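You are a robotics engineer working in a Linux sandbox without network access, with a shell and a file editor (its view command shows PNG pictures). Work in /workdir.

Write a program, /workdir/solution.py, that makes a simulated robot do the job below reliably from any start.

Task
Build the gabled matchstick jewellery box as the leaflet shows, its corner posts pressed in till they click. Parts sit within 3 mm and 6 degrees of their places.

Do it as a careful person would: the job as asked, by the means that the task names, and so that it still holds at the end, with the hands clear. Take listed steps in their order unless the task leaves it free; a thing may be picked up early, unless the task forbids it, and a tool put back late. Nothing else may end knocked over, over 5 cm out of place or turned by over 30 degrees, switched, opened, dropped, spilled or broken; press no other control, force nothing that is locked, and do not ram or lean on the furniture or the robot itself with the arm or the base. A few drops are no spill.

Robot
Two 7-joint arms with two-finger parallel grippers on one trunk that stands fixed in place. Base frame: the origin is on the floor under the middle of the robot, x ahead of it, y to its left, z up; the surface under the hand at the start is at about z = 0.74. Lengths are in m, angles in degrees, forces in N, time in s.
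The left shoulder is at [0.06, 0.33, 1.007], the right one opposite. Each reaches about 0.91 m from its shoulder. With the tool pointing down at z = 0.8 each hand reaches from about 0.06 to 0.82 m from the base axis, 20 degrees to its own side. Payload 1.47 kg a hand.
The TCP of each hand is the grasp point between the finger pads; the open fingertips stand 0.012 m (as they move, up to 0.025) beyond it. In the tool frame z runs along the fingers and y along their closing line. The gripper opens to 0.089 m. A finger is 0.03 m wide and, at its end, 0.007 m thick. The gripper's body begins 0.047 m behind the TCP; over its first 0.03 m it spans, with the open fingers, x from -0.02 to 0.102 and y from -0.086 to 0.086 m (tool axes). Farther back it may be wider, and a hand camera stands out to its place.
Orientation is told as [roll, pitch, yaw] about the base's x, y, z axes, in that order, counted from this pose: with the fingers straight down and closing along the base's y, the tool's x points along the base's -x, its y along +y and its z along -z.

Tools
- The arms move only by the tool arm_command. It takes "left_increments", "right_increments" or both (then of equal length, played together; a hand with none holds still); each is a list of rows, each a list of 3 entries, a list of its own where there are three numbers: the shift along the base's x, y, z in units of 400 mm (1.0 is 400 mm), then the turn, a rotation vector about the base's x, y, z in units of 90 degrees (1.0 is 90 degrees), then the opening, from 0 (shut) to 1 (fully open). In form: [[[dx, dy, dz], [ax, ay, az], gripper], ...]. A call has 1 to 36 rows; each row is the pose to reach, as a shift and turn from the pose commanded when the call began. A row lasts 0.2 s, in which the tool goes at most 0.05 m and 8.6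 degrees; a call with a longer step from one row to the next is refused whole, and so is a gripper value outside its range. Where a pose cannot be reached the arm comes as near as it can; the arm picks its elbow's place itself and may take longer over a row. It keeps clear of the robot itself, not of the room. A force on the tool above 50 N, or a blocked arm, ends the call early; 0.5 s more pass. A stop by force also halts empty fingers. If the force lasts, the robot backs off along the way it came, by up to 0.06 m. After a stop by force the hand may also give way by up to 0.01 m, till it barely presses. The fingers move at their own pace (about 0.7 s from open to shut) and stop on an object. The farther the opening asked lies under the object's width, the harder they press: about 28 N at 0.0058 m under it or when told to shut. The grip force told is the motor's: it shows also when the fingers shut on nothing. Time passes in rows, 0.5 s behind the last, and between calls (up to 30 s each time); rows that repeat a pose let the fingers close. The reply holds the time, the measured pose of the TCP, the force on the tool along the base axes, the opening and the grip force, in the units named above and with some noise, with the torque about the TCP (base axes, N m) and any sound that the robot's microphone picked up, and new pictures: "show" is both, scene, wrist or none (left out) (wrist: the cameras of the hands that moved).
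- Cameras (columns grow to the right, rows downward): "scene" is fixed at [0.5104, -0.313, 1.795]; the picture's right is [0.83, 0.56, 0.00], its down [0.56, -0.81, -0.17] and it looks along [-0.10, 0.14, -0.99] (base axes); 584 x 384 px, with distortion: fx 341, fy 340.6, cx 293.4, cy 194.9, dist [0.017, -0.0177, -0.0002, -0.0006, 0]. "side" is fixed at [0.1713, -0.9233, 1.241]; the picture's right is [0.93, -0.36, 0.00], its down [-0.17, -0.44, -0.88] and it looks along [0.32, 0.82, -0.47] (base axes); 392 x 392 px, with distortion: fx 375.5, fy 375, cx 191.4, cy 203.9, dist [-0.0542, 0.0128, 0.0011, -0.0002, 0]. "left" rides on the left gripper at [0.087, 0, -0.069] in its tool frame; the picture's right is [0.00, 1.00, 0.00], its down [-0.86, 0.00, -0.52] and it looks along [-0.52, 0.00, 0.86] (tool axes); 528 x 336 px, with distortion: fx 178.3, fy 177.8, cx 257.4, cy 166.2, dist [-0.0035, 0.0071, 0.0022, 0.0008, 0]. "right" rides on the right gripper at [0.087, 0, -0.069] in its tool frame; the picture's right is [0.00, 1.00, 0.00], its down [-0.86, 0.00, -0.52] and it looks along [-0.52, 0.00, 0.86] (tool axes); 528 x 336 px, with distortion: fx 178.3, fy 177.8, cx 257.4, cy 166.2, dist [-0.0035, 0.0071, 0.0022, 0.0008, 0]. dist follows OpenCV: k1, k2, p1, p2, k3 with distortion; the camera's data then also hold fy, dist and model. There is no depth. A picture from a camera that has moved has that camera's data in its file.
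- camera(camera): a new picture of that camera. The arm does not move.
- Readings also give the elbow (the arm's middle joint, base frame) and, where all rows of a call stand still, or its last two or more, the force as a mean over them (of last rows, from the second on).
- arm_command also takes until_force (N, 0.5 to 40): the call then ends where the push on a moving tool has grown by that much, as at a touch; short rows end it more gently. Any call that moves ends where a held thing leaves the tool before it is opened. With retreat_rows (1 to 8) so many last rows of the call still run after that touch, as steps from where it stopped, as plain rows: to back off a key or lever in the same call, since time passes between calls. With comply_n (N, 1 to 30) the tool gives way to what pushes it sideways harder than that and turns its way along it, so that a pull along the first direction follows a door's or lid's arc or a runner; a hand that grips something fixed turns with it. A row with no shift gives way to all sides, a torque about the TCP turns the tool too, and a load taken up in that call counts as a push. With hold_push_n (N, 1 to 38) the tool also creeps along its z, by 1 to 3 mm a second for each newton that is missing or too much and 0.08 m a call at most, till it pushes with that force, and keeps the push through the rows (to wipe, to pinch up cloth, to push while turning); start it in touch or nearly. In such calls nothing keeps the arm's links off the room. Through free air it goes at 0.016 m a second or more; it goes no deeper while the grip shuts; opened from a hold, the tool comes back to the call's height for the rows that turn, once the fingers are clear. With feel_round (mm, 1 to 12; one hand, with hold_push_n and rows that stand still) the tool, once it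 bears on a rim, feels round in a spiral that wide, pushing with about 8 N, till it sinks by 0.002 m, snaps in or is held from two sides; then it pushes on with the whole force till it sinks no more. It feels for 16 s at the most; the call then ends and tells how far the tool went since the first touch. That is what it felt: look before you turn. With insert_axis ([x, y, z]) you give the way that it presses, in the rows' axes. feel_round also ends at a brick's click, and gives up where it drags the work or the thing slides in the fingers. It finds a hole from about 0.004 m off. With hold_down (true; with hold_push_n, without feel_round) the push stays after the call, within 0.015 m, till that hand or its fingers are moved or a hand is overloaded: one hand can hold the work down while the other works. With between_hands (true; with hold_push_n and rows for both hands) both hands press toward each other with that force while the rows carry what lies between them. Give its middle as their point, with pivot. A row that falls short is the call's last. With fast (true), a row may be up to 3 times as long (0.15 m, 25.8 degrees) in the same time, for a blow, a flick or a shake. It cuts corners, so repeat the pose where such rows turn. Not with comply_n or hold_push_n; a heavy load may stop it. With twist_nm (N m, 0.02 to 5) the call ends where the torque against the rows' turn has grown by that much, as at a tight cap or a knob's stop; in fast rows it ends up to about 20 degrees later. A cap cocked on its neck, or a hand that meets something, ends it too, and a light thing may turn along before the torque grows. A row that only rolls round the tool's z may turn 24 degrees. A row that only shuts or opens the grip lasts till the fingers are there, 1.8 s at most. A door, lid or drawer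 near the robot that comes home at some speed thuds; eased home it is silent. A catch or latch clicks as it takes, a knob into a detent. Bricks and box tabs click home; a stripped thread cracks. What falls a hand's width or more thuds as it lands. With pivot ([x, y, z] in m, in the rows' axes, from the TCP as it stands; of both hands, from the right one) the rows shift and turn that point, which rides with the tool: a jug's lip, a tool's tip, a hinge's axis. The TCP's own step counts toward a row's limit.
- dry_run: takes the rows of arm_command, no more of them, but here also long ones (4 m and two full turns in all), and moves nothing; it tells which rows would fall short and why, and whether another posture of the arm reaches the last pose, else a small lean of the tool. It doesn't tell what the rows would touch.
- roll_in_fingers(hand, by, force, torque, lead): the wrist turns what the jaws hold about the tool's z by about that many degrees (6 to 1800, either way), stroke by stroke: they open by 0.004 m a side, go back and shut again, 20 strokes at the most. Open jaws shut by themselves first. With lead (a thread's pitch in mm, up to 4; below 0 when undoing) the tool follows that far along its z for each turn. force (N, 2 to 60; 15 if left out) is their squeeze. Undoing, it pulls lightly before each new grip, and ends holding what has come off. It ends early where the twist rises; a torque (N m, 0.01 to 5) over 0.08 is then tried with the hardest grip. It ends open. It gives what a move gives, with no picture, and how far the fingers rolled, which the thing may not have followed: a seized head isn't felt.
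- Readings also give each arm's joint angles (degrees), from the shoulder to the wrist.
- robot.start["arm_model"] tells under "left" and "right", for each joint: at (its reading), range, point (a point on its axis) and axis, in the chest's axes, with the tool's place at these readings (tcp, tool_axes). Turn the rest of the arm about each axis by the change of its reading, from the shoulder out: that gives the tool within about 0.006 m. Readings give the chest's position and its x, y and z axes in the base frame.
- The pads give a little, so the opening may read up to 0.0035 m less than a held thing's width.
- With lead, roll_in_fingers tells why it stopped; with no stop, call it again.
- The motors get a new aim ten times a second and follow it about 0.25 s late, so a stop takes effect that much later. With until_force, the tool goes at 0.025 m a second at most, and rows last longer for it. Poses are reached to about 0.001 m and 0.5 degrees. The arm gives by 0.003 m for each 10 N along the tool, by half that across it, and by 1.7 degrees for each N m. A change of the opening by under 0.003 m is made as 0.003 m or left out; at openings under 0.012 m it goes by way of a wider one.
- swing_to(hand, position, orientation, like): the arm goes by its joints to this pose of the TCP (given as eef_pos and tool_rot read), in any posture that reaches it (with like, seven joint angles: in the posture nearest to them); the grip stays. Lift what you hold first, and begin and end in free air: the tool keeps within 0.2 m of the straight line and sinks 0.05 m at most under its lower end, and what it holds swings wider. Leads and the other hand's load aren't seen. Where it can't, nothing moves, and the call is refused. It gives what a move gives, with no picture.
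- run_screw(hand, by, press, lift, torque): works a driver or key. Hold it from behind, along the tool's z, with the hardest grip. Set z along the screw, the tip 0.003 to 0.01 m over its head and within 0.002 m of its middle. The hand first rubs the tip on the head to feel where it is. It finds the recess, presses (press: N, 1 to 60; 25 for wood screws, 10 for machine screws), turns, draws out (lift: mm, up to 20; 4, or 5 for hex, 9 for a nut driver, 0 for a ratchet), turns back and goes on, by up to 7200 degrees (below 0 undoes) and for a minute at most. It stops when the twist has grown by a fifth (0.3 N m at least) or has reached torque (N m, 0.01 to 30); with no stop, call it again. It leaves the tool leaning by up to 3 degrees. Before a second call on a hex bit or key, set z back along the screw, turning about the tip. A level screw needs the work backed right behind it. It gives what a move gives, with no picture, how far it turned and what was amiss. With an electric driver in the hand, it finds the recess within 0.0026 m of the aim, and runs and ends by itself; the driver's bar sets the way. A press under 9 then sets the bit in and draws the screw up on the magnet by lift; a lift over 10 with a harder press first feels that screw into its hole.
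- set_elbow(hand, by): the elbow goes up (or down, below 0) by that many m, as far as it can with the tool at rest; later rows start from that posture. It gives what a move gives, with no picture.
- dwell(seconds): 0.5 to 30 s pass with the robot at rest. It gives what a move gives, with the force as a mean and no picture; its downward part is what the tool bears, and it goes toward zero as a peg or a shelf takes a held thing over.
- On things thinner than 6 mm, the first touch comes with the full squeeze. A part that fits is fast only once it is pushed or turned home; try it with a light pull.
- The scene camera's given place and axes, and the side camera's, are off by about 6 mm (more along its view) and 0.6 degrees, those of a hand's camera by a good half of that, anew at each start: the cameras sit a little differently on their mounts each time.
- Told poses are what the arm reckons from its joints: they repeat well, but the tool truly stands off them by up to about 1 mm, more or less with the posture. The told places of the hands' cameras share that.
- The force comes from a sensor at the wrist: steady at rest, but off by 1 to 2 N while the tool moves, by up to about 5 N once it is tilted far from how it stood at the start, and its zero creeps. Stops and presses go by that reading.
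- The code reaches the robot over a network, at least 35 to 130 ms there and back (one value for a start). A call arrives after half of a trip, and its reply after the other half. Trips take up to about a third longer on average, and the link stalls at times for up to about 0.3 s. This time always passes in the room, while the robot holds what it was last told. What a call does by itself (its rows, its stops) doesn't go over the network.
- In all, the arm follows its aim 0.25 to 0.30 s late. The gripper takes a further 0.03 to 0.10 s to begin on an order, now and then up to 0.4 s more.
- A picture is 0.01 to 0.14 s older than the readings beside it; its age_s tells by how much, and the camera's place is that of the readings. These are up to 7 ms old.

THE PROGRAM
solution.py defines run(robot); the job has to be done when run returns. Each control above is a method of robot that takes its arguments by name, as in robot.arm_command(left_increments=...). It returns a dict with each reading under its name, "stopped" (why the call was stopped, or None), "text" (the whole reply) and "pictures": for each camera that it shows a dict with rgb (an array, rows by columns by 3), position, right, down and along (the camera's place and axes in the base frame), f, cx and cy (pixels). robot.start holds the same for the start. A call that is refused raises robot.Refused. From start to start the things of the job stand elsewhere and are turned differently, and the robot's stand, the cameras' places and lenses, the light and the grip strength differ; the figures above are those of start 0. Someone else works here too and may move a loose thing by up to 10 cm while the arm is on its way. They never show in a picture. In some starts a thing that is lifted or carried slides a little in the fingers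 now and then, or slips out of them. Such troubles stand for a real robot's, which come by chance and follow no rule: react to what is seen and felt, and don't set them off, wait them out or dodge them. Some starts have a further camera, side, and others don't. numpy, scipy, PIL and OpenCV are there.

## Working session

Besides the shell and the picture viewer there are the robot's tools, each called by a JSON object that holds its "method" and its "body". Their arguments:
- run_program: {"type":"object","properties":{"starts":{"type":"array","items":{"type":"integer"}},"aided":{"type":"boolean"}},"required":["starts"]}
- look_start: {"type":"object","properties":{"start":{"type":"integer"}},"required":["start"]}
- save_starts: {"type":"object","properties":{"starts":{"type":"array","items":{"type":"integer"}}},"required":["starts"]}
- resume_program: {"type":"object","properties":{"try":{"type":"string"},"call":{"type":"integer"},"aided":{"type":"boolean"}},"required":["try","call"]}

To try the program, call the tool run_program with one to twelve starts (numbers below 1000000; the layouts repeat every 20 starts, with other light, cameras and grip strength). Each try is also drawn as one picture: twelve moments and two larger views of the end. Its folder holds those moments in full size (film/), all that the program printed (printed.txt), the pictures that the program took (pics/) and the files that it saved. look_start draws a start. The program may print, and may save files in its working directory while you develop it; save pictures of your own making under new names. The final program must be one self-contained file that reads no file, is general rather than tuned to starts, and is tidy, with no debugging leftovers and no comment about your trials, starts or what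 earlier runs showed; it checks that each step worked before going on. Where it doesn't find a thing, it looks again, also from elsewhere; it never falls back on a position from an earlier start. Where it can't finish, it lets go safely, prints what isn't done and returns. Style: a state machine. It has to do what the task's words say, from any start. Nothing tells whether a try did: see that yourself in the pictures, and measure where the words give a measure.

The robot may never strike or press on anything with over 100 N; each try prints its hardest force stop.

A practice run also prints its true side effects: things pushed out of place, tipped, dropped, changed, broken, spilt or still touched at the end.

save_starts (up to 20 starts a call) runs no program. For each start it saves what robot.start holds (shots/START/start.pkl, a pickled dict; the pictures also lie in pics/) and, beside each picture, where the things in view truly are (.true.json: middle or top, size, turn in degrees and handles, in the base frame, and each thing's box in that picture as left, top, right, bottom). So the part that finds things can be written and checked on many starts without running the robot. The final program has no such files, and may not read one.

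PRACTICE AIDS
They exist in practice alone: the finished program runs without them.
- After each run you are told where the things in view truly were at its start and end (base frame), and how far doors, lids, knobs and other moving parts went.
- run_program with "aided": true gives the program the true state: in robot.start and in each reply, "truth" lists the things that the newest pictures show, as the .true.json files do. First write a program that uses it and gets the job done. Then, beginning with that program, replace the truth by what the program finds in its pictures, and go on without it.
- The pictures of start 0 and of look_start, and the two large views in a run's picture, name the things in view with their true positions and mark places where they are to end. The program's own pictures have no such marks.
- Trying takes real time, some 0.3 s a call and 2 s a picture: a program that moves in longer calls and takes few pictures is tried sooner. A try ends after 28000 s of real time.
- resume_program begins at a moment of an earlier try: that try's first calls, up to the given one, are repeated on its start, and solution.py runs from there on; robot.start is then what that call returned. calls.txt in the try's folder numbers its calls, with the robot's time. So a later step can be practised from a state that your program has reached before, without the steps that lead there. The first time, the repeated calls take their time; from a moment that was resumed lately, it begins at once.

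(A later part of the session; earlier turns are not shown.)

```bash
cd /workdir && cat src/50_world.py
```

```text
# --------------------------------------------------------------------------
# What the robot knows of its table, and how it looks and moves about there.
# --------------------------------------------------------------------------

VIEW_SPREAD = np.array([1, 1, 1, 0.15, 0.15, 0.15])
KIT = ((LID, 1), (BASE, 1), (ROOF, 2), (LONG_WALL, 2), (END_WALL, 2), (GABLE, 2), (POST, 4), (CUSHION, 1),
       (DISH, 2), (RIDGE, 1), (FINIAL, 2))


def green_patch(views):
    """The pose of the board from the green of its mat, or None if that is not all in view."""
    cell = 4
    grid = np.moveaxis(np.mgrid[100:1100:cell, -800:800:cell, BOARD_HEIGHT:BOARD_HEIGHT + 1], 0, -1)[:, :, 0]
    green = np.zeros(grid.shape[:2], bool)
    for view in views:
        places, depth = view.project(grid)
        r, g, b = np.moveaxis(view.colours(places), -1, 0)
        green |= (depth > 0) & view.inside(places) & (g > 1.25 * r + 4) & (g > 1.05 * b)
    green = ndimage.binary_opening(green)
    labels, count = ndimage.label(ndimage.maximum_filter(green, 50))
    if not count:
        return None
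    largest = green & (labels == np.bincount(labels[green]).argmax())
    centre, size, yaw = cv2.minAreaRect(grid[largest][:, :2].astype(np.float32))
    if np.abs(np.sort(size) - (320, 820)).max() > 35:
        return None
    return placed(*centre, BOARD_HEIGHT, (yaw + 90 * (size[0] > size[1]) + 90) % 180 - 90)


class World:
    def __init__(self, robot):
        self.robot = robot
        self.hands = [Hand(robot, "left"), Hand(robot, "right")]
        self.board = self.table = None
        self.racks, self.built, self.loose = [], [], []

    @property
    def scene(self):
        return [self.table, self.board] + self.racks + self.built + self.loose if self.board else []

    def other(self, hand):
        return self.hands[hand is self.hands[0]]

    def relief(self, without=None, spaces=(LEAFLET_SPACE,)):
        bodies = [body for body in self.scene[1:] if body is not without]
        return Relief(bodies + [Body(space, self.board.pose) for space in spaces if self.board])

    def airspace(self):
        """The relief to look about over: higher while a part is missing, which may lie on top of anything."""
        return self.relief().heaped(65 if self.missing() else 0)

    def picture(self, camera):
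        mounts = {hand.name: hand.mount for hand in self.hands}
        view = View(self.robot.camera(camera=camera)["pictures"][camera], mounts.get(camera, np.eye(4)))
        view.hands = [Body(gripper(hand.width).from_camera if hand.name == camera else gripper(hand.width), hand.tool)
                      for hand in self.hands]
        return view

    def travel(self, hand, goal, joints, relief):
        """Lifts the hand, swings it over and lowers it to the goal; False if there is no such way."""
        other = self.other(hand)
        if other.load:
            relief = Relief([Body(other.load.kind, other.seen @ other.in_hand)], relief)
        stops = hand.load and route(hand, other, relief.heaped(12), goal, joints)
        stops = stops or route(hand, other, relief, goal, joints)
        if stops is None:
            return False
        if gap(stops[0][0], hand.tool)[0] > 3:
            hand.glide(stops[0][0])
        try:
            for stop in stops[1:]:
                hand.swing(*stop)
        except self.robot.Refused:
            return False
        if gap(goal, hand.aim)[0] > 1:
            hand.glide(goal)
        return True

    def cleared(self, hand, tool):
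        """The tool pose, raised till the hand and its load are above the things beside them."""
        return raised(tool, max(15 - self.relief(spaces=()).under(tool[None], hand.outline(), 12)[0], 0))

    def hover(self, hand, tool, joints):
        """Goes to the tool pose, or as far above it as is clear, in a posture near these joints."""
        tool = self.cleared(hand, tool)
        return self.travel(hand, tool, hand.chain.solve(tool, joints)[0][0], self.relief())

    def lift_clear(self, hand):
        """Raises the hand till it and its load are above the things beside them."""
        sunk = -self.relief(spaces=()).under(hand.tool[None], hand.outline(), 12)[0]
        heights = np.linspace(12, np.clip(sunk + 12, 15, 130) + max(hand.force[2], 0) / 1.5, 12)
        joints, good = hand.chain.solve(np.array([raised(hand.tool, height) for height in heights]), hand.joints)
        hand.withdraw(heights[good & (joints[:, 3] > 24)].max(initial=12))

    def take_up(self, hand, tools, relief, beside=None):
        """Goes to the first of these tool poses that is free and within reach."""
        other = self.other(hand)
        obstacle = other.chain.balls(other.joints if beside is None else beside, other.width)
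        tools = tools[relief.under(tools, hand.outline(), 12) > 14]
        for batch in np.split(tools, range(40, len(tools), 40))[:8] if len(tools) else ():
            joints, good = hand.chain.solve(batch)
            good &= (hand.chain.room(joints) > 6) & (relief.under_arm(hand.chain, joints) > 0)
            good &= apart(hand.chain.balls(joints, hand.width), obstacle) > 5
            if any(self.travel(hand, batch[k], joints[k], relief) for k in np.flatnonzero(good)[:3]):
                return True
        return False

    def park(self, hand):
        spots = np.array([pose((x, hand.side * 540, 1070), pointing(180 + hand.side * 35)) for x in (300, 360)])
        return (gap(hand.tool, spots[0])[0] < 70 or self.take_up(hand, spots, self.airspace())
                or self.take_up(hand, spots, self.relief()))

    def back_off(self, hand):
        """Moves a hand that is hemmed in a short way to where it has more room."""
        other, relief, options = self.other(hand), self.relief(spaces=()), []
        obstacle = other.chain.balls(other.joints, other.width)
        for way in itertools.product((-1, 0, 1), (-1, 0, 1), (0.1, 1)):
            tools = np.array([pose(unit(np.array(way)) * length) @ hand.tool for length in range(0, 61, 10)])
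            joints, good = hand.chain.solve(tools, hand.joints)
            rooms = np.array([relief.under(tools, hand.outline(), 6), relief.under_arm(hand.chain, joints) + 20,
                              apart(hand.chain.balls(joints, hand.width), obstacle), 3 * hand.chain.room(joints)])
            if good.all() and np.all(rooms >= np.minimum(rooms[:, :1], 10)):
                options.append((np.minimum(rooms[:, -1], 80).sum(), tools[-1]))
        if options:
            hand.glide(max(options, key=lambda option: option[0])[1], stride=15)

    def make_way(self, hand):
        """Parks the other hand, and this one first if it stands in the way."""
        other = self.other(hand)
        for _ in range(3):
            if self.park(other) or self.park(hand) and self.park(other):
                return
            self.back_off(other)
            self.back_off(hand)
        raise Hitch(f"the {other.name} hand found no way aside")

    def push(self, hand, part, start, end):
        """Pushes a part along. If it is caught at its foot, wipes the fingers across its end to stand it up."""
        self.look([hand])
        start, end = inverse(hand.shift) @ start, inverse(hand.shift) @ end
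        way = unit(end[:3, 3] - start[:3, 3])
        if hand.glide(raised(start, 20), start, stride=4.5, rest=1, until_force=5):
            blocked = not hand.glide(end, stride=4.5, until_force=5)
            part.pose = pose(way * max(gap(hand.tool, start)[0] - 8, 0)) @ part.pose
            face = part.pose[:3, np.argmin(part.kind.high - part.kind.low)]
            if blocked and not part.level and abs(face @ way) < 0.5:
                hand.glide(pose(27 * unit(face * (1, 1, 0.5)) * np.sign(face[2])) @ hand.aim, stride=3, until_force=8)
            hand.glide(pose(-6 * way) @ hand.aim, stride=2)
        self.lift_clear(hand)

    def drag(self, hand, part, tools):
        """Presses the fingertips on a part and slides it along."""
        self.look([hand])
        tools = inverse(hand.shift) @ tools
        hand.tare()
        if (hand.glide(raised(tools[0], 12), stride=4.5, rest=1, until_force=5)
                and not hand.lower(24, 3, until_force=2)):
            hand.bear_down(5, 4)
            start = hand.tool
            for leg in np.split(tools, range(1, len(tools), 8))[1:]:
                goals = [raised(tool, hand.aim[2, 3] - tool[2, 3]) for tool in leg]
                free = hand.glide(*goals, stride=5, hold_push_n=5, insert_axis=[0, 0, -1], until_force=9)
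                hand.aim = hand.tool.copy()
                TRACE("drag", free, hand.force, hand.tool[:3, 3] - leg[-1, :3, 3])
                if not free or np.linalg.norm(hand.force[:2]) > 8:
                    break
            part.pose = hand.tool @ inverse(start) @ part.pose
        self.lift_clear(hand)

    def look_down(self, hand, spot, yaw, height, relief):
        """A view from straight above a spot, or from as near to that as the arm gets."""
        inward = unit((hand.chain.shoulder - spot) * (1, 1, 0))
        options = sorted(itertools.product((0, 40, 80, 130, 200), (0, 40, 80, 130), (0, 25, -25, 50, -50, 90, -90)),
                         key=lambda o: o[0] + o[1] + abs(o[2]))
        tools = []
        for back, rise, swerve in options:
            axes = pointing(yaw + swerve, 24)
            tools.append(pose(spot + inward * back + EZ * (height + rise) - axes @ hand.camera[:3, 3], axes))
        if not self.take_up(hand, np.array(tools), relief):
            return None
        hand.set_opening(0)
        hand.settle()
        return self.picture(hand.name)

    def find_board(self):
        for hand in self.hands:
            self.make_way(hand)
        views = [self.picture("scene")]
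        frame = green_patch(views)
        for hand in self.hands:
            if frame is None:
                views.append(self.look_down(hand, np.array([500, hand.side * 200, BOARD_HEIGHT]), 180, 450, self.airspace()))
                self.make_way(self.other(hand))
                frame = green_patch([view for view in views if view])
        if frame is None:
            raise Hitch("the board was not found")
        if self.board is None:
            self.board, self.table = Body(PLAIN_BOARD, frame), Body(TABLE_TOP, frame)
        elif np.any(np.array(gap(frame, self.board.pose)) > (20, 3)):
            move = frame @ inverse(self.board.pose)
            for body in self.scene:
                body.pose = move @ body.pose

    def tour(self, shift):
        """Views of the whole board, with each hand's camera fitted to them."""
        relief = Relief([Body(UNSEEN_SPACE, self.board.pose)], self.airspace())
        views = {}
        for hand in self.hands:
            self.make_way(hand)
            stations = ((-170, 400, -20), (50, 400, 30), (80, 230, -30), (60, 70, -70), (-140, 70, -20), (-150, 240, 40))
            taken = [self.look_down(hand, carry(self.board.pose, (x + shift, hand.side * (y - shift), 0)),
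                                    180 + hand.side * yaw, 240, relief) for x, y, yaw in stations]
            views[hand] = [view for view in taken if view]
        return self.calibrate(views)

    def close_ups(self, spot):
        """Views of a spot from three sides."""
        relief = self.airspace()
        spot = spot - EZ * max(self.relief().headroom(spot, 12) - 15, 0)
        near, far = sorted(self.hands, key=lambda hand: np.linalg.norm(spot - hand.chain.shoulder))
        for hand, aside in ((near, far), (near, near), (far, near)):
            self.make_way(self.other(aside))
            toward = spot - hand.chain.shoulder
            yaw = np.degrees(np.arctan2(toward[1], toward[0]))
            taken = [self.look_down(hand, spot + turn(EZ * yaw) @ (x, y, 0), 180 + yaw, 160, relief)
                     for x, y in ((0, 70), (-80, 0), (0, -70))]
            views = [view for view in taken if view]
            if len(views) > 1:
                self.locate(views)
                return views
        return []

    def calibrate(self, views):
        """Fits the place of the board, and that of each camera on its hand, to the outline and grid of the mat."""
        every = sum(views.values(), [])
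        mounts = [Unknown(taken, (3, 3, 3, 0.4, 0.4, 0.4)) for taken in views.values()]
        stand = Unknown(self.scene, (10, 10, 0.3, 0.02, 0.02, 1), self.board.pose)
        for self.board.shape, reaches in ((PLAIN_BOARD, (20, 12, 6)), (BOARD, (4, 3, 2))):
            fit(every, [self.board], self.scene, mounts + [stand], reaches)
        for hand, mount in zip(views, mounts):
            hand.mount = hand.mount @ twist(mount.step)
        for view in every:
            fit([view], [self.board], self.scene, [Unknown([view], VIEW_SPREAD / 2)], (2, 2))
        return every

    def locate(self, views, held=(), movable=()):
        """Fits the views to the board and the box; returns the unknowns and the matches."""
        unknowns = [Unknown([view], VIEW_SPREAD) for view in views] + list(movable)
        matches = fit(views, [self.board] + self.built, self.scene + list(held), unknowns, (4, 2.5, 1.5))
        share, count = support(matches, self.board)
        if count > 40 and share < 0.35:
            raise Lost("the board is not where it was")
        return unknowns, matches

    def look(self, hands, movable=()):
        """Views from these hands where they stand, with the unknowns and matches that place them."""
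        reply = self.robot.dwell(seconds=0.5)
        for hand in self.hands:
            hand.read(reply)
            hand.check_load()
            if hand.load:
                hand.load.pose = hand.seen @ hand.in_hand
        views = [self.picture(hand.name) for hand in hands]
        unknowns, matches = self.locate(views, [hand.load for hand in self.hands if hand.load], movable)
        self.note(hands, views)
        return views, unknowns, matches

    @staticmethod
    def note(hands, views):
        for hand, view in zip(hands, views):
            hand.shift = view.pose @ inverse(view.told @ hand.mount)

    def follow_load(self, hand, views, wide, drops=range(-3, 13, 3)):
        """Tries out whether the load has slid or, unless it is held firmly, turned in the fingers."""
        part, pads = hand.load, pose(EZ * (gripper(hand.width).tip - 10))
        down = unit(-hand.tool[2, :3] * (1, 0, 1))
        firm = hand.firm and not wide
        guesses = [(drop, 0, 0) for drop in drops] + [(0, 4, 0), (0, -4, 0), (0, 0, 4), (0, 0, -4)] * (not firm)
        if wide:
            guesses = itertools.product(drops, (-4, 0, 4), range(-16, 17, 4))
        spread = np.hypot(FIRM, np.r_[1.5 * down, 0, 0, 0]) if firm else SLID
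        trials = []
        for drop, aside, spin in guesses:
            slide = pads @ pose(down * drop + np.cross(EY, down) * aside, turn(EY * spin)) @ inverse(pads)
            part.pose = hand.seen @ slide @ hand.gripped
            matches = fit(views, [part], self.scene + [part], [Unknown([part], spread, hand.seen)], (3, 1.5))
            in_hand = inverse(hand.seen) @ part.pose
            shifts = carry(in_hand, part.kind.corners) - carry(hand.gripped, part.kind.corners)
            moved = abs(shifts.mean(0) @ down) > 3 if firm else np.abs(shifts).max() > 1.8
            if firm:
                in_hand = pose(down * (shifts.mean(0) @ down)) @ hand.gripped
            trials.append((evidence(matches, part) - 12 * moved, support(matches, part)[0], moved, in_hand))
        _, share, moved, in_hand = max(trials, key=lambda trial: trial[0])
        unmoved = max([trial[1] for trial in trials if not trial[2]], default=0)
        if share < 0.42 and max(drops) < 15:
            self.follow_load(hand, views, not firm, range(-3, 25, 3))
        elif moved and share > np.clip(unmoved + 0.25 * hand.firm, 0.45, 0.6):
            TRACE("slid", step_of(in_hand @ inverse(hand.gripped)), share, wide, max([t[:2] for t in trials if not t[2]], default=(0, 0)), max(t[0] for t in trials))
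            hand.gripped, hand.in_hand, hand.firm = in_hand, in_hand, firm

    def measure_load(self, hand, watchers, carrier, wide):
        """Finds how the load lies in the fingers, and how the box and the load's carrier stand beneath it."""
        part = hand.load
        movable = [Unknown(self.built, (0.4, 0.4, 0.02, 0.02, 0.02, 0.15), self.built[0].pose)]
        if carrier in self.built[1:]:
            movable.append(Unknown([carrier], (0.3, 0.3, 0.1, 0.1, 0.1, 0.2)))
        views, unknowns, settled = self.look(watchers, movable)
        self.follow_load(hand, views, wide)
        part.pose = hand.seen @ hand.gripped
        slide = Unknown([part], FIRM if hand.firm else SLID, hand.seen)
        slide.advance(step_of(hand.in_hand @ inverse(hand.gripped)))
        matches = fit(views, [part], self.scene + [part], unknowns + [slide], (3, 2, 1.5), settled)
        self.note(watchers, views)
        hand.in_hand = inverse(hand.seen) @ part.pose
        TRACE("measure", views, part, matches + settled, slide)
        TRACE("carrier", support(settled, carrier))

    def refit(self, part, views, guesses):
        """Fits a part from each of these poses and keeps the best; returns the share and number of its edge samples."""
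        trials = []
        for part.pose in guesses:
            matches = fit(views, [part], self.scene, [Unknown([part], FREE / 3, pose(part.middle))], (4, 2.5, 1.5))
            trials.append((evidence(matches, part) + 12 * (not trials), support(matches, part)[0],
                           sum(len(match["edge"]) for match in matches), part.pose))
        _, share, count, part.pose = max(trials, key=lambda trial: trial[0])
        return share, count

    def watch(self, worker, goal, anew):
        """Brings the other hand's camera to where it sees the load go down to the goal; if anew, to another place."""
        observer, load = self.other(worker), worker.load
        points = carry(raised(goal, load.kind.stroke + 3), load.kind.core[:60])
        points = points[np.argsort(points[:, 2])[:30]]
        spot = points.mean(0)
        tool = worker.tool_for(raised(goal, load.kind.stroke + 3))
        relief = self.relief()
        options = []
        for azimuth, elevation, distance in itertools.product(range(0, 360, 20), (15, 28, 40, 52), (175, 210, 260)):
            back = turn(EZ * azimuth) @ turn(EY * -elevation) @ EX
            eye = spot + back * distance
            sights = points + (eye - points) * np.linspace(0.03, 0.8, 40)[:, None, None]
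            hidden = (relief.headroom(sights, 1) < 0) | gripper(worker.width).holds(carry(inverse(tool), sights))
            merit = (1.1 - hidden.any(0).mean()) * (0.25 + abs(back @ tool[:3, 1])) / distance
            if anew and np.linalg.norm(eye - carry(observer.tool, observer.camera[:3, 3])) < 90:
                merit /= 3
            for roll in (0, 45, -45):
                right = unit(np.cross(EZ, back))
                axes = np.column_stack([right, np.cross(right, back), -back]) @ turn(EZ * roll) @ turn(EX * -8)
                options.append((merit * (1 - abs(roll) / 400), pose(eye, axes) @ inverse(observer.camera)))
        tools = np.array([tool for _, tool in sorted(options, key=lambda option: -option[0])])
        tools = tools[np.linalg.norm(tools[:, :3, 3] - 250 * tools[:, :3, 2] - observer.chain.shoulder, axis=1) < 720]
        postures = worker.chain.solve(np.array([worker.tool, worker.tool_for(goal), raised(worker.tool, 40)]),
                                      worker.joints)[0]
        observer.set_opening(0)
        around = Relief([Body(load.kind, frame) for frame in (goal, worker.seen @ worker.in_hand)], relief)
        return self.take_up(observer, tools, around, postures)

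    def take_stock(self, views, centre, reach, efforts, hints):
        """Within reach of the centre, checks the loose parts and looks for all that are missing."""
        for part in [part for part in self.loose if np.all(np.abs(part.middle - centre)[:2] < reach)]:
            before = part.pose
            share = confirm(views, [part], self.scene, FLAT / 3 if part.flat else FREE / 3, (2, 2))
            if share < 0.55:
                part.pose = before
                if share + gain(views, part, self.scene) < 0.75:
                    self.loose.remove(part)
                    hints = hints + [part]
        if not self.missing():
            return
        hints = [hint for hint in hints if np.all(np.abs(hint.middle - centre)[:2] < reach)]
        levels = self.relief(spaces=()).levels(centre, reach) if max(efforts) else [TABLE_HEIGHT, BOARD_HEIGHT]
        top = max([max(levels) + 100] + [hint.corners[:, 2].max() + 30 for hint in hints])
        volume = Volume(views, np.r_[centre[:2] - reach, TABLE_HEIGHT - 3], np.r_[centre[:2] + reach, top])
        for body in self.scene[2:]:
            volume.claim(body)
        for effort in efforts:
            for kind, count in self.missing():
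                proposed = proposals(kind, count, volume, levels, effort, hints)
                for part, *rack in find(kind, count, proposed, views, self.scene, self.relief(spaces=())):
                    (self.built if kind is BASE else self.loose).append(part)
                    part.vague = np.max(reach) > 200 and (kind is FINIAL or not part.flat)
                    self.racks += [r for r in rack if all(gap(r.pose, known.pose)[0] > 15 for known in self.racks)]
                    for body in [part] + rack:
                        volume.claim(body)

    def rack_of(self, part):
        """The rack that the part stands in, in a list."""
        return [rack for rack in self.racks if rack.shape is part.kind.rack and part.flat
                and gap(rack.pose, part.pose)[0] < 3]

    def empty_racks(self, part):
        """The poses in which the part could stand in a rack that nothing else is in or on."""
        relief = self.relief(part, ())
        frames = [rack.pose for rack in self.racks if rack.shape is part.kind.rack]
        return [frame for frame in frames if relief.under(frame[None], part.kind.core, 0)[0] > -12]

    def missing(self):
        known = self.built + self.loose + [hand.load for hand in self.hands if hand.load]
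        counts = [(kind, count - sum(part.kind is kind for part in known)) for kind, count in KIT]
        return [(kind, count) for kind, count in counts if count > 0]
```

```bash
cd /workdir && cat src/40_arm.py src/48_shove.py
```

```text
# --------------------------------------------------------------------------
# The arms.
# --------------------------------------------------------------------------

DOWNWARD = np.diag([-1.0, 1.0, -1.0])
FULL_OPENING = 89.0
ARM_RADII = np.r_[[90] * 6, 80, 75, 75, 65, 55, [50] * 4]
FIRM, SLID = np.array([0.6, 0.8, 0.7, 0.3, 0.4, 0.4]), np.array([1.5, 0.8, 1.5, 0.3, 1.5, 0.4])


class Hitch(Exception):
    """A step did not go as planned."""


class Lost(Hitch):
    """The board is not where it was thought to be."""


def pointing(yaw, lean=0.0):
    """Tool axes: straight down, leant about the closing line, then turned about the vertical."""
    return turn(EZ * yaw) @ turn(EY * lean) @ DOWNWARD


class Gripper(Shape):
    """The gripper at one opening, in the tool's frame."""

    def __init__(self, width):
        half = width / 2
        self.tip = tip = np.sqrt(55 ** 2 - (half - 9) ** 2) - 30
        link = np.array([(4, -40), (13, -22), (48, -66), (48, -80), (4, -62)]) + (half, tip)
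        fingers = mirrored([box(16, (half, half + 7), (tip - 8, tip), HAND),
                            box(16, (half, half + 13), (tip - 40, tip - 8), HAND)], 1)
        palm = [[(x, y, z), (-x, y, z), (-x, -y, z), (x, -y, z)] for x, y, z in ((20, 50, -47), (38, 55, -85))]
        bulk = mirrored([prism(link, 0, (-12, 12), HAND)], 1)
        bulk += [Solid(*palm, HAND), box(38, 55, (-150, -85), HAND), box((-58, -35), 15, (-122, -80), HAND)]
        camera = prism([(37, -130), (37, -114), (80, -62), (108, -76), (100, -100)], 1, (-14, 14), HAND)
        super().__init__(fingers + bulk + [camera])
        self.from_camera = Shape(fingers + bulk)
        self.tips = np.array([(x, side * y, tip - rise) for x in (-16, -8, 0, 8, 16) for side in (1, -1)
                              for y, rise in ((half, 0), (half + 7, 0), (half + 13, 8))])
        self.fingers = np.vstack([s.skin(5) for s in fingers])
        self.bulk = np.vstack([s.skin(12) for s in bulk + [camera]])


@functools.cache
def gripper_at(width):
    return Gripper(width)


def gripper(width):
    return gripper_at(round(float(np.clip(width, 0, FULL_OPENING))))


class Chain:
    """Kinematics of one arm, for many postures at once."""

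    def __init__(self, start, name):
        model = start["arm_model"][name]
        chest = pose(np.array(start["chest position"]) * 1000, np.array(start["chest axes"]).T)
        self.at = np.array(model["at"])
        self.limits = np.array(model["range"])
        self.points = carry(chest, np.array(model["point"]) * 1000)
        self.axes = unit(np.array(model["axis"]) @ chest[:3, :3].T)
        self.tool = chest @ pose(np.array(model["tcp"]) * 1000,
                                 Rotation.from_matrix(np.array(model["tool_axes"]).T).as_matrix())
        self.shoulder = self.points[0]

    def forward(self, joints):
        """Tool poses, and points and axes of the joints."""
        joints = np.atleast_2d(joints)
        turns = Rotation.from_rotvec(((joints - self.at)[..., None] * self.axes).reshape(-1, 3), degrees=True)
        links = np.tile(np.eye(4), (len(joints), 7, 1, 1))
        links[..., :3, :3] = turns.as_matrix().reshape(-1, 7, 3, 3)
        links[..., :3, 3] = self.points - np.einsum("njab,jb->nja", links[..., :3, :3], self.points)
        for j in range(1, 7):
            links[:, j] = links[:, j - 1] @ links[:, j]
        points = np.einsum("njab,jb->nja", links[..., :3, :3], self.points) + links[..., :3, 3]
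        return links[:, 6] @ self.tool, points, np.einsum("njab,jb->nja", links[..., :3, :3], self.axes)

    def solve(self, tools, seeds=None, rounds=30):
        """Joints near the seeds (else with the elbow up) for these tool poses, and whether they reach them."""
        tools = np.reshape(tools, (-1, 4, 4))
        if seeds is None:
            toward = tools[:, :3, 3] - 250 * tools[:, :3, 2] - self.shoulder
            joints = np.tile([0.0, 25.0, 0.0, 100.0, 0.0, 55.0, 0.0], (len(tools), 1))
            joints[:, 0] = np.degrees(np.arctan2(toward[:, 1], toward[:, 0])) * self.axes[0, 2]
            now, _, axes = self.forward(joints)
            side = np.cross(now[:, :3, 1], tools[:, :3, 1])
            joints[:, 6] = np.degrees(np.arctan2(np.sum(side * axes[:, 6], 1),
                                                 np.sum(now[:, :3, 1] * tools[:, :3, 1], 1)))
            freedom = np.array([1, 1, 0.05, 1, 1, 1, 1])
        else:
            joints = np.array(np.broadcast_to(seeds, (len(tools), 7)), float)
            joints[:, 3] = np.maximum(joints[:, 3], 26)
            freedom = np.ones(7)
        for _ in range(rounds):
            now, points, axes = self.forward(joints)
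            missing = Rotation.from_matrix(tools[:, :3, :3] @ now[:, :3, :3].transpose(0, 2, 1)).as_rotvec()
            error = np.c_[tools[:, :3, 3] - now[:, :3, 3], 300 * missing]
            size = np.linalg.norm(error, axis=1)
            if size.max() < 0.05:
                break
            slopes = np.concatenate([np.cross(axes, now[:, None, :3, 3] - points), 300 * axes], 2) * freedom[:, None]
            damped = slopes.transpose(0, 2, 1) @ slopes + 60 * np.eye(6)
            change = (slopes @ np.linalg.solve(damped, error[..., None]))[..., 0] * freedom
            joints += np.degrees(change * np.minimum(1, 0.35 / (np.abs(change).max(1, keepdims=True) + 1e-9)))
        if seeds is None:
            joints[:, 6] = (joints[:, 6] + 180) % 360 - 180
        return joints, size < 0.5

    def room(self, joints):
        """Degrees left before the nearest joint limit or the stretched elbow."""
        joints = np.atleast_2d(joints)
        to_limits = np.minimum(joints - self.limits[:, 0], self.limits[:, 1] - joints).min(1)
        return np.minimum(to_limits, joints[:, 3] - 23)

    def balls(self, joints, width=None):
        """Centres and radii of balls that enclose the arm and, if its opening is given, the gripper."""
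        tools, points, _ = self.forward(joints)
        solids = [] if width is None else gripper(width).solids
        links = [np.linspace(points[:, a], points[:, b], 4, axis=1) for a, b in ((1, 3), (3, 5), (5, 6))]
        riding = np.array([EZ * -190, EZ * -235, EZ * -275] + [solid.middle for solid in solids])
        return np.concatenate(links + [carry_all(tools, riding)], 1), np.r_[ARM_RADII, [s.radius for s in solids]]


class Hand:
    """One arm with its gripper and camera.

    tool:    the pose that the robot reports; aim is the one it was last told
    mount:   how the camera truly sits, from its told place
    shift:   takes reported poses to where the camera last saw them to be
    in_hand: the pose of the load in the tool's frame; it is expected near `gripped`, closely so if `firm`
    """

    def __init__(self, robot, name):
        self.robot, self.name = robot, name
        self.chain = Chain(robot.start, name)
        self.mount, self.shift = np.eye(4), np.eye(4)
        self.clicks = 0
        self.read(robot.start)
        self.aim = self.tool.copy()
        self.opening = self.width
        self.camera = inverse(self.tool) @ View(robot.start["pictures"][name]).told
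        self.side = np.sign(self.chain.shoulder[1])
        self.load = self.in_hand = self.gripped = self.firm = self.load_width = None
        self.tare()

    def read(self, reply):
        def reading(key):
            return np.array(reply[f"{self.name}_{key}"], float)

        axes = Rotation.from_euler("xyz", reading("tool_rot"), degrees=True).as_matrix() @ DOWNWARD
        self.tool = pose(reading("eef_pos") * 1000, axes)
        self.joints = reading("joint angles")
        self.wrench = np.r_[reading("contact_force"), reading("moment")]
        self.width = float(reading("width")) * 1000
        self.clicks += "snap" in reply["text"] or "click" in reply["text"]
        self.reply = reply

    def tare(self):
        self.zero = self.wrench

    @property
    def force(self):
        return (self.wrench - self.zero)[:3]

    @property
    def touching(self):
        return self.force[2] > 1.2 or np.linalg.norm((self.wrench - self.zero)[3:]) > 0.12

    @property
    def seen(self):
        return self.shift @ self.tool

    def tool_for(self, frame):
        """The pose to tell the robot for the load to be at this one."""
        return inverse(self.shift) @ frame @ inverse(self.in_hand)

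    def outline(self):
        """Points on the gripper and on what it holds, in the tool's frame."""
        points = [gripper(self.width).fingers[::4], gripper(self.width).bulk]
        if self.load:
            points.append(carry(self.in_hand, self.load.shape.skin))
        return np.vstack(points)

    def glide(self, *goals, opening=None, stride=40.0, rest=0, **options):
        """Moves the tool straight through the goals; False if one of the options stopped it."""
        if opening is not None:
            self.opening = float(np.clip(opening, 0, FULL_OPENING))
        path, here = [], self.aim
        for goal in goals or [self.aim]:
            shift, spin = goal[:3, 3] - here[:3, 3], turn_of(goal[:3, :3] @ here[:3, :3].T)
            count = max(int(np.ceil(max(np.linalg.norm(shift) / stride, np.linalg.norm(spin) / 8.0))), 1)
            path += [pose(here[:3, 3] + shift * s, turn(spin * s) @ here[:3, :3])
                     for s in np.arange(1, count + 1) / count]
            here = goal
        path += path[-1:] * rest
        while path:
            spins = np.array([turn_of(p[:3, :3] @ self.aim[:3, :3].T) for p in path[:36]])
            wide = np.flatnonzero(np.linalg.norm(spins, axis=1) > 160)
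            count = wide[0] if len(wide) else len(spins)
            rows = [[((p[:3, 3] - self.aim[:3, 3]) / 400).tolist(), (spin / 90).tolist(), self.opening / FULL_OPENING]
                    for p, spin in zip(path[:count], spins)]
            self.read(self.robot.arm_command(**{self.name + "_increments": rows}, **options))
            self.aim, path = path[count - 1], path[count:]
            if self.reply["stopped"] or "out of reach" in self.reply["text"]:
                self.aim = self.tool.copy()
                self.check_load()
                if not (options and self.reply["stopped"]):
                    raise Hitch(f"the {self.name} hand did not get where it was sent")
                return False
        self.check_load()
        return True

    @property
    def holding(self):
        return self.load is not None and abs(self.width - self.load_width) < min(2.5, self.load_width / 2)

    def check_load(self):
        if self.load and (not self.holding or "left the tool" in self.reply["text"]):
            raise Hitch(f"the {self.load.kind.name} has left the fingers")

    def hold(self, part, plan, firm):
        """Shuts the fingers on the part; they centre it and square it between them."""
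        self.glide(opening=0, rest=2)
        TRACE("width", self.width, plan.width)
        if abs(self.width - plan.width) > min(2.5, 0.7 * plan.width):
            self.set_opening(plan.pick_opening)
            raise Hitch(f"the fingers did not close on the {part.kind.name}")
        slide = step_of(inverse(self.seen) @ part.pose @ plan.grip) * (1, 0, 1, 0, 1, 0)
        self.gripped = self.in_hand = twist(slide) @ inverse(plan.grip)
        self.load, self.load_width, self.firm = part, self.width, firm

    def let_go(self, opening):
        self.load.pose = self.seen @ self.in_hand
        self.load = None
        self.glide(opening=max(opening, 14), rest=1)

    def swing(self, goal, joints):
        """Goes to the goal by the joints, in short swings; on long ones the robot may pick another posture."""
        count = int(np.abs(joints - self.joints)[:6].max() // (14 if goal[2, 2] > -0.5 else 60)) + 1
        postures = np.linspace(self.joints, joints, count + 1)[1:]
        for tool, posture in zip([*self.chain.forward(postures)[0][:-1], goal], postures):
            angles = Rotation.from_matrix(tool[:3, :3] @ DOWNWARD).as_euler("xyz", degrees=True)
            self.read(self.robot.swing_to(hand=self.name, position=(tool[:3, 3] / 1000).tolist(),
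                                          orientation=angles.tolist(), like=posture.tolist()))
            self.aim = self.tool.copy() if self.reply["stopped"] else tool
            self.check_load()
            if self.reply["stopped"]:
                raise Hitch(f"the {self.name} hand was stopped on its way")

    def settle(self):
        self.read(self.robot.dwell(seconds=0.5))

    def set_opening(self, opening):
        if abs(opening - self.opening) > 1:
            self.glide(opening=opening, rest=1)

    def poise(self, goal):
        """Brings the tool exactly to the goal; only a move of some length, from above, lands that well."""
        corners = carry(self.in_hand, self.load.shape.corners)
        heights = carry(goal, corners)[:, 2]
        lowest = corners[heights < heights.min() + 3]
        for _ in range(4):
            self.glide(raised(goal, 3), goal, rest=1)
            miss = np.abs(carry(self.tool, lowest) - carry(goal, lowest))[:, :2].max()
            if miss < 0.35:
                return
            self.aim = self.aim @ twist(step_of(inverse(self.aim) @ self.tool) * (0.5 if miss < 0.8 else 1))

    def lower(self, depth, stride, **options):
        """Goes straight down, or up, in rows of this length."""
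        return self.glide(raised(self.aim, -depth), stride=stride, **options)

    def bear_down(self, force, rows, **options):
        """Pushes down with a steady force."""
        self.glide(rest=rows - 1, hold_push_n=force, insert_axis=[0, 0, -1], **options)
        self.aim = self.tool.copy()

    def ease(self):
        """Rises till the tool hardly pushes."""
        for _ in range(5):
            if self.force[2] < 2.5:
                return
            self.lower(-self.force[2] / 2.2, 4, rest=1)

    def withdraw(self, height):
        """Rises into free air."""
        self.lower(-height, 8, rest=1)
        self.aim = self.tool.copy()


# --------------------------------------------------------------------------
# Moving a part that cannot be gripped where it lies.
# --------------------------------------------------------------------------

PUSHERS = [turn(lean) @ pointing(yaw) for lean in (EY * 0, EY * -20, EX * 20, EX * -20, EY * 20, EY * -40)
           for yaw in (90, 270, 0, 180)]
LONGEST_DRAG = 32


def comfort(hands, relief, points):
    """How free, and how easy to reach, a part lies whose points are at each of these places."""
    flat, open_air = relief.flat_room(), relief.room(relief.heights < BOARD_HEIGHT + 35)
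    cells = relief.cells(points)
    reach = np.min([np.linalg.norm((points.mean(1) - hand.chain.shoulder)[:, :2], axis=1) for hand in hands], 0)
    return (2 * np.minimum(flat[cells] / 20, 1).mean(1) + np.minimum(open_air[cells].min(1) / 80, 1)
            - np.maximum(reach - 560, 0) / 80)


def sliding_way(hands, part, relief, board, tried):
    """Small level moves, each from where the part lies, that take it round the things to a better place."""
    def sunk(ground, margin):
        """For each turn and shift, how many points of the underside would lie in something."""
        heights = np.pad(ground.widened(margin), 600, constant_values=np.inf)
        counts = np.zeros(states.shape[:-1], np.int16)
        for count, spin in zip(counts, states[:, 0, 0, 0]):
            points = underside @ turn(EZ * spin).T + part.middle
            for x, y, z in zip(*np.add(ground.cells(points), 600 + states[0, 0, 0, 1:, None].astype(int)), points[:, 2]):
                count += heights[x::4, y::4][:count.shape[0], :count.shape[1]] > z + 2.5
        return counts

    def moves(chosen):
        spins = Rotation.from_euler("z", chosen[:, :1], degrees=True).as_matrix()
        return np.array([pose(part.middle + (x, y, 0) - spin @ part.middle, spin) for (_, x, y), spin in zip(chosen, spins)])

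    skin = carry(part.pose, part.kind.skin)
    skin = skin[np.argsort(skin[:, 2])]
    underside = skin[np.unique(skin[:, :2] // 6, axis=0, return_index=True)[1]] - part.middle
    states = np.moveaxis(np.mgrid[-90:91:7.5, -360:101:4, -440:441:4], 0, -1)
    here = ~states.any(-1)
    relief = Relief([Body(OFF_TABLE, board.pose)], relief)
    wary = Relief([Body(LEAFLET_SPACE, board.pose)], relief)
    caught = sunk(relief, 0)
    free = caught <= caught[here] + 1
    toil = 1 + 3 * caught + 0.15 * sunk(wary, 4)
    for way in tried:
        toil += 30 * (np.linalg.norm(states[..., 1:] - 20 * way[:2], axis=-1) < 16)
    index = np.where(free, np.cumsum(free).reshape(free.shape) - 1, -1)
    links = [(sheets[:-1].ravel(), sheets[1:].ravel(), np.full(sheets[1:].size, weight))
             for sheets, weight in ((index, 6), (index.swapaxes(0, 1), 1), (index.swapaxes(0, 2), 1))]
    links = np.hstack(links)
    one, two, weight = links[:, (links[:2] >= 0).all(0)]
    states, toil = states[free], toil[free]
    graph = sparse.csr_matrix((weight * (toil[one] + toil[two]), (one, two)), shape=(len(states),) * 2)
    costs, before = sparse.csgraph.dijkstra(graph, False, index[here][0], True)
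    goals = np.flatnonzero(np.isfinite(costs) & ~(states % (15, 12, 12)).any(1) & (np.linalg.norm(states, axis=1) > 20))
    if not len(goals):
        return None
    points = carry_all(moves(states[goals]), carry(part.pose, part.kind.core[:80]))
    path = [goals[np.argmax(comfort(hands, wary, points) - np.sqrt(costs[goals]) / 30)]]
    while before[path[0]] >= 0:
        path.insert(0, before[path[0]])
    return moves(np.vstack([np.zeros(3), ndimage.uniform_filter1d(states[path], 3, 0, mode="nearest")[1:]]))


def drags(hands, part, relief, board, tried):
    """Ways to slide a broad part by two fingertips on its face: hand, tool poses on the way, joints, opening."""
    size = part.kind.high - part.kind.low
    thin, across, along = np.argsort(size)
    normal = part.pose[:3, thin] * np.sign(part.pose[2, thin])
    moves = sliding_way(hands, part, relief, board, tried) if normal[2] > 0.88 and size[across] > 50 else None
    if moves is None:
        return []
    alone, options = Relief([part]), []
    lines = [(along, opening, share) for opening in (80, 50) for share in (0, 0.25, -0.25)]
    lines += [(across, opening, share) for opening in (50, 20) for share in (0, 0.25, -0.25, 0.38, -0.38)]
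    for (axis, opening, share), flip, lean in itertools.product(lines, (1, -1), (0, 20, -20, 40, -40)):
        shape, closing = gripper(opening), part.pose[:3, axis] * flip
        axes = np.column_stack([np.cross(normal, closing), closing, -normal]) @ turn(EY * lean)
        tips = shape.tips @ axes.T
        tips = tips[tips @ normal < (tips @ normal).min() + 1]
        tool = pose(part.middle + part.pose[:3, along] * share * size[along] - tips.mean(0), axes)
        tool = raised(tool, -alone.under(tool[None], np.vstack([shape.fingers, shape.tips]), 0)[0])
        if part.kind.holds(carry(inverse(part.pose), tool[:3, 3] + tips - 2 * normal)).mean() < 0.7:
            continue
        tools = moves[:LONGEST_DRAG] @ tool
        clear = (relief.under(tools, shape.fingers[::2], 2) > 0) & (relief.under(tools, shape.bulk, 6) > 10)
        for hand in hands if clear[:4].all() else ():
            first, reached = hand.chain.solve(tool)
            joints, good = hand.chain.solve(np.r_[[raised(tool, 50)], tools], first, 12)
            good &= reached & (hand.chain.room(joints) > 5) & (relief.under_arm(hand.chain, joints) > 0)
            count = np.argmin(np.r_[good & np.r_[True, clear], False]) - 1
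            if count > 3:
                merit = count / len(tools) + opening / 500 - abs(lean) / 200 - abs(share) / 3
                options.append((merit, hand, tools[:count], first[0], opening))
    return [option[1:] for option in sorted(options, key=lambda option: -option[0])]


def freer_places(hands, part, relief, board):
    """Straight level shifts along which the part runs free and stays on the table; those that end best come first."""
    core = carry(part.pose, part.kind.core)
    relief = Relief([Body(OFF_TABLE, board.pose)], relief)
    shifts = np.array([np.outer(range(0, 230, 15), turn(EZ * heading) @ EX) for heading in range(0, 360, 15)])
    sunk = np.mean(relief.headroom(core + shifts[:, :, None], 0) < -2.5, -1)
    shifts = shifts[:, 1:][np.logical_and.accumulate(sunk[:, 1:] <= sunk[:, :1] + 0.02, 1)]
    return shifts[np.argsort(np.linalg.norm(shifts, axis=1) / 400 - comfort(hands, relief, core + shifts[:, None]))]


def shoves(hands, part, relief, board, tried):
    """Ways to push the part to a freer place with shut fingers: hand, tool poses at both ends, joints, shift."""
    shut, skin, with_part = gripper(0), carry(part.pose, part.kind.skin), Relief([part], relief)
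    shifts = freer_places(hands, part, relief, board)
    for shift in [shift for shift in shifts if all(unit(shift) @ way < 0.9 for way in tried)][:60]:
        way = unit(shift)
        heading = np.column_stack([way, np.cross(EZ, way), EZ])
        ahead, aside, _ = ((skin - part.middle) @ heading).T
        rear = ahead[np.abs(aside) < 10].min(initial=0)
        flank = skin[(np.abs(aside) < 10) & (ahead < rear + 8), 2].max(initial=0)
        for pusher, back in itertools.product(PUSHERS, (13, 23)):
            axes = heading @ pusher
            tips = shut.tips @ axes.T
            start = part.middle + way * (rear - back) - axes[:, 2] * shut.tip
            path = np.array([pose(start + way * s, axes) for s in np.linspace(0, back - 8 + way @ shift, 25)])
            path[:, 2, 3] += max(1.5 - relief.under(path, shut.fingers, 2).min(), 4 - relief.under(path, shut.bulk, 6).min())
            if (path[0, 2, 3] + tips[:, 2].min() > flank - 2.5
                    or with_part.under(path[:1], np.vstack([shut.fingers, shut.bulk]), 1)[0] < 0.5):
                continue
            for hand in sorted(hands, key=lambda h: np.linalg.norm(start - h.chain.shoulder)):
                first, reached = hand.chain.solve(path[0])
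                joints, good = hand.chain.solve(np.r_[path[::6], [raised(path[0], 60), raised(path[-1], 60)]], first)
                if (reached[0] and good.all() and hand.chain.room(joints).min() > 5
                        and relief.under_arm(hand.chain, joints).min() > 0):
                    yield hand, path[0], path[-1], first[0], shift
```

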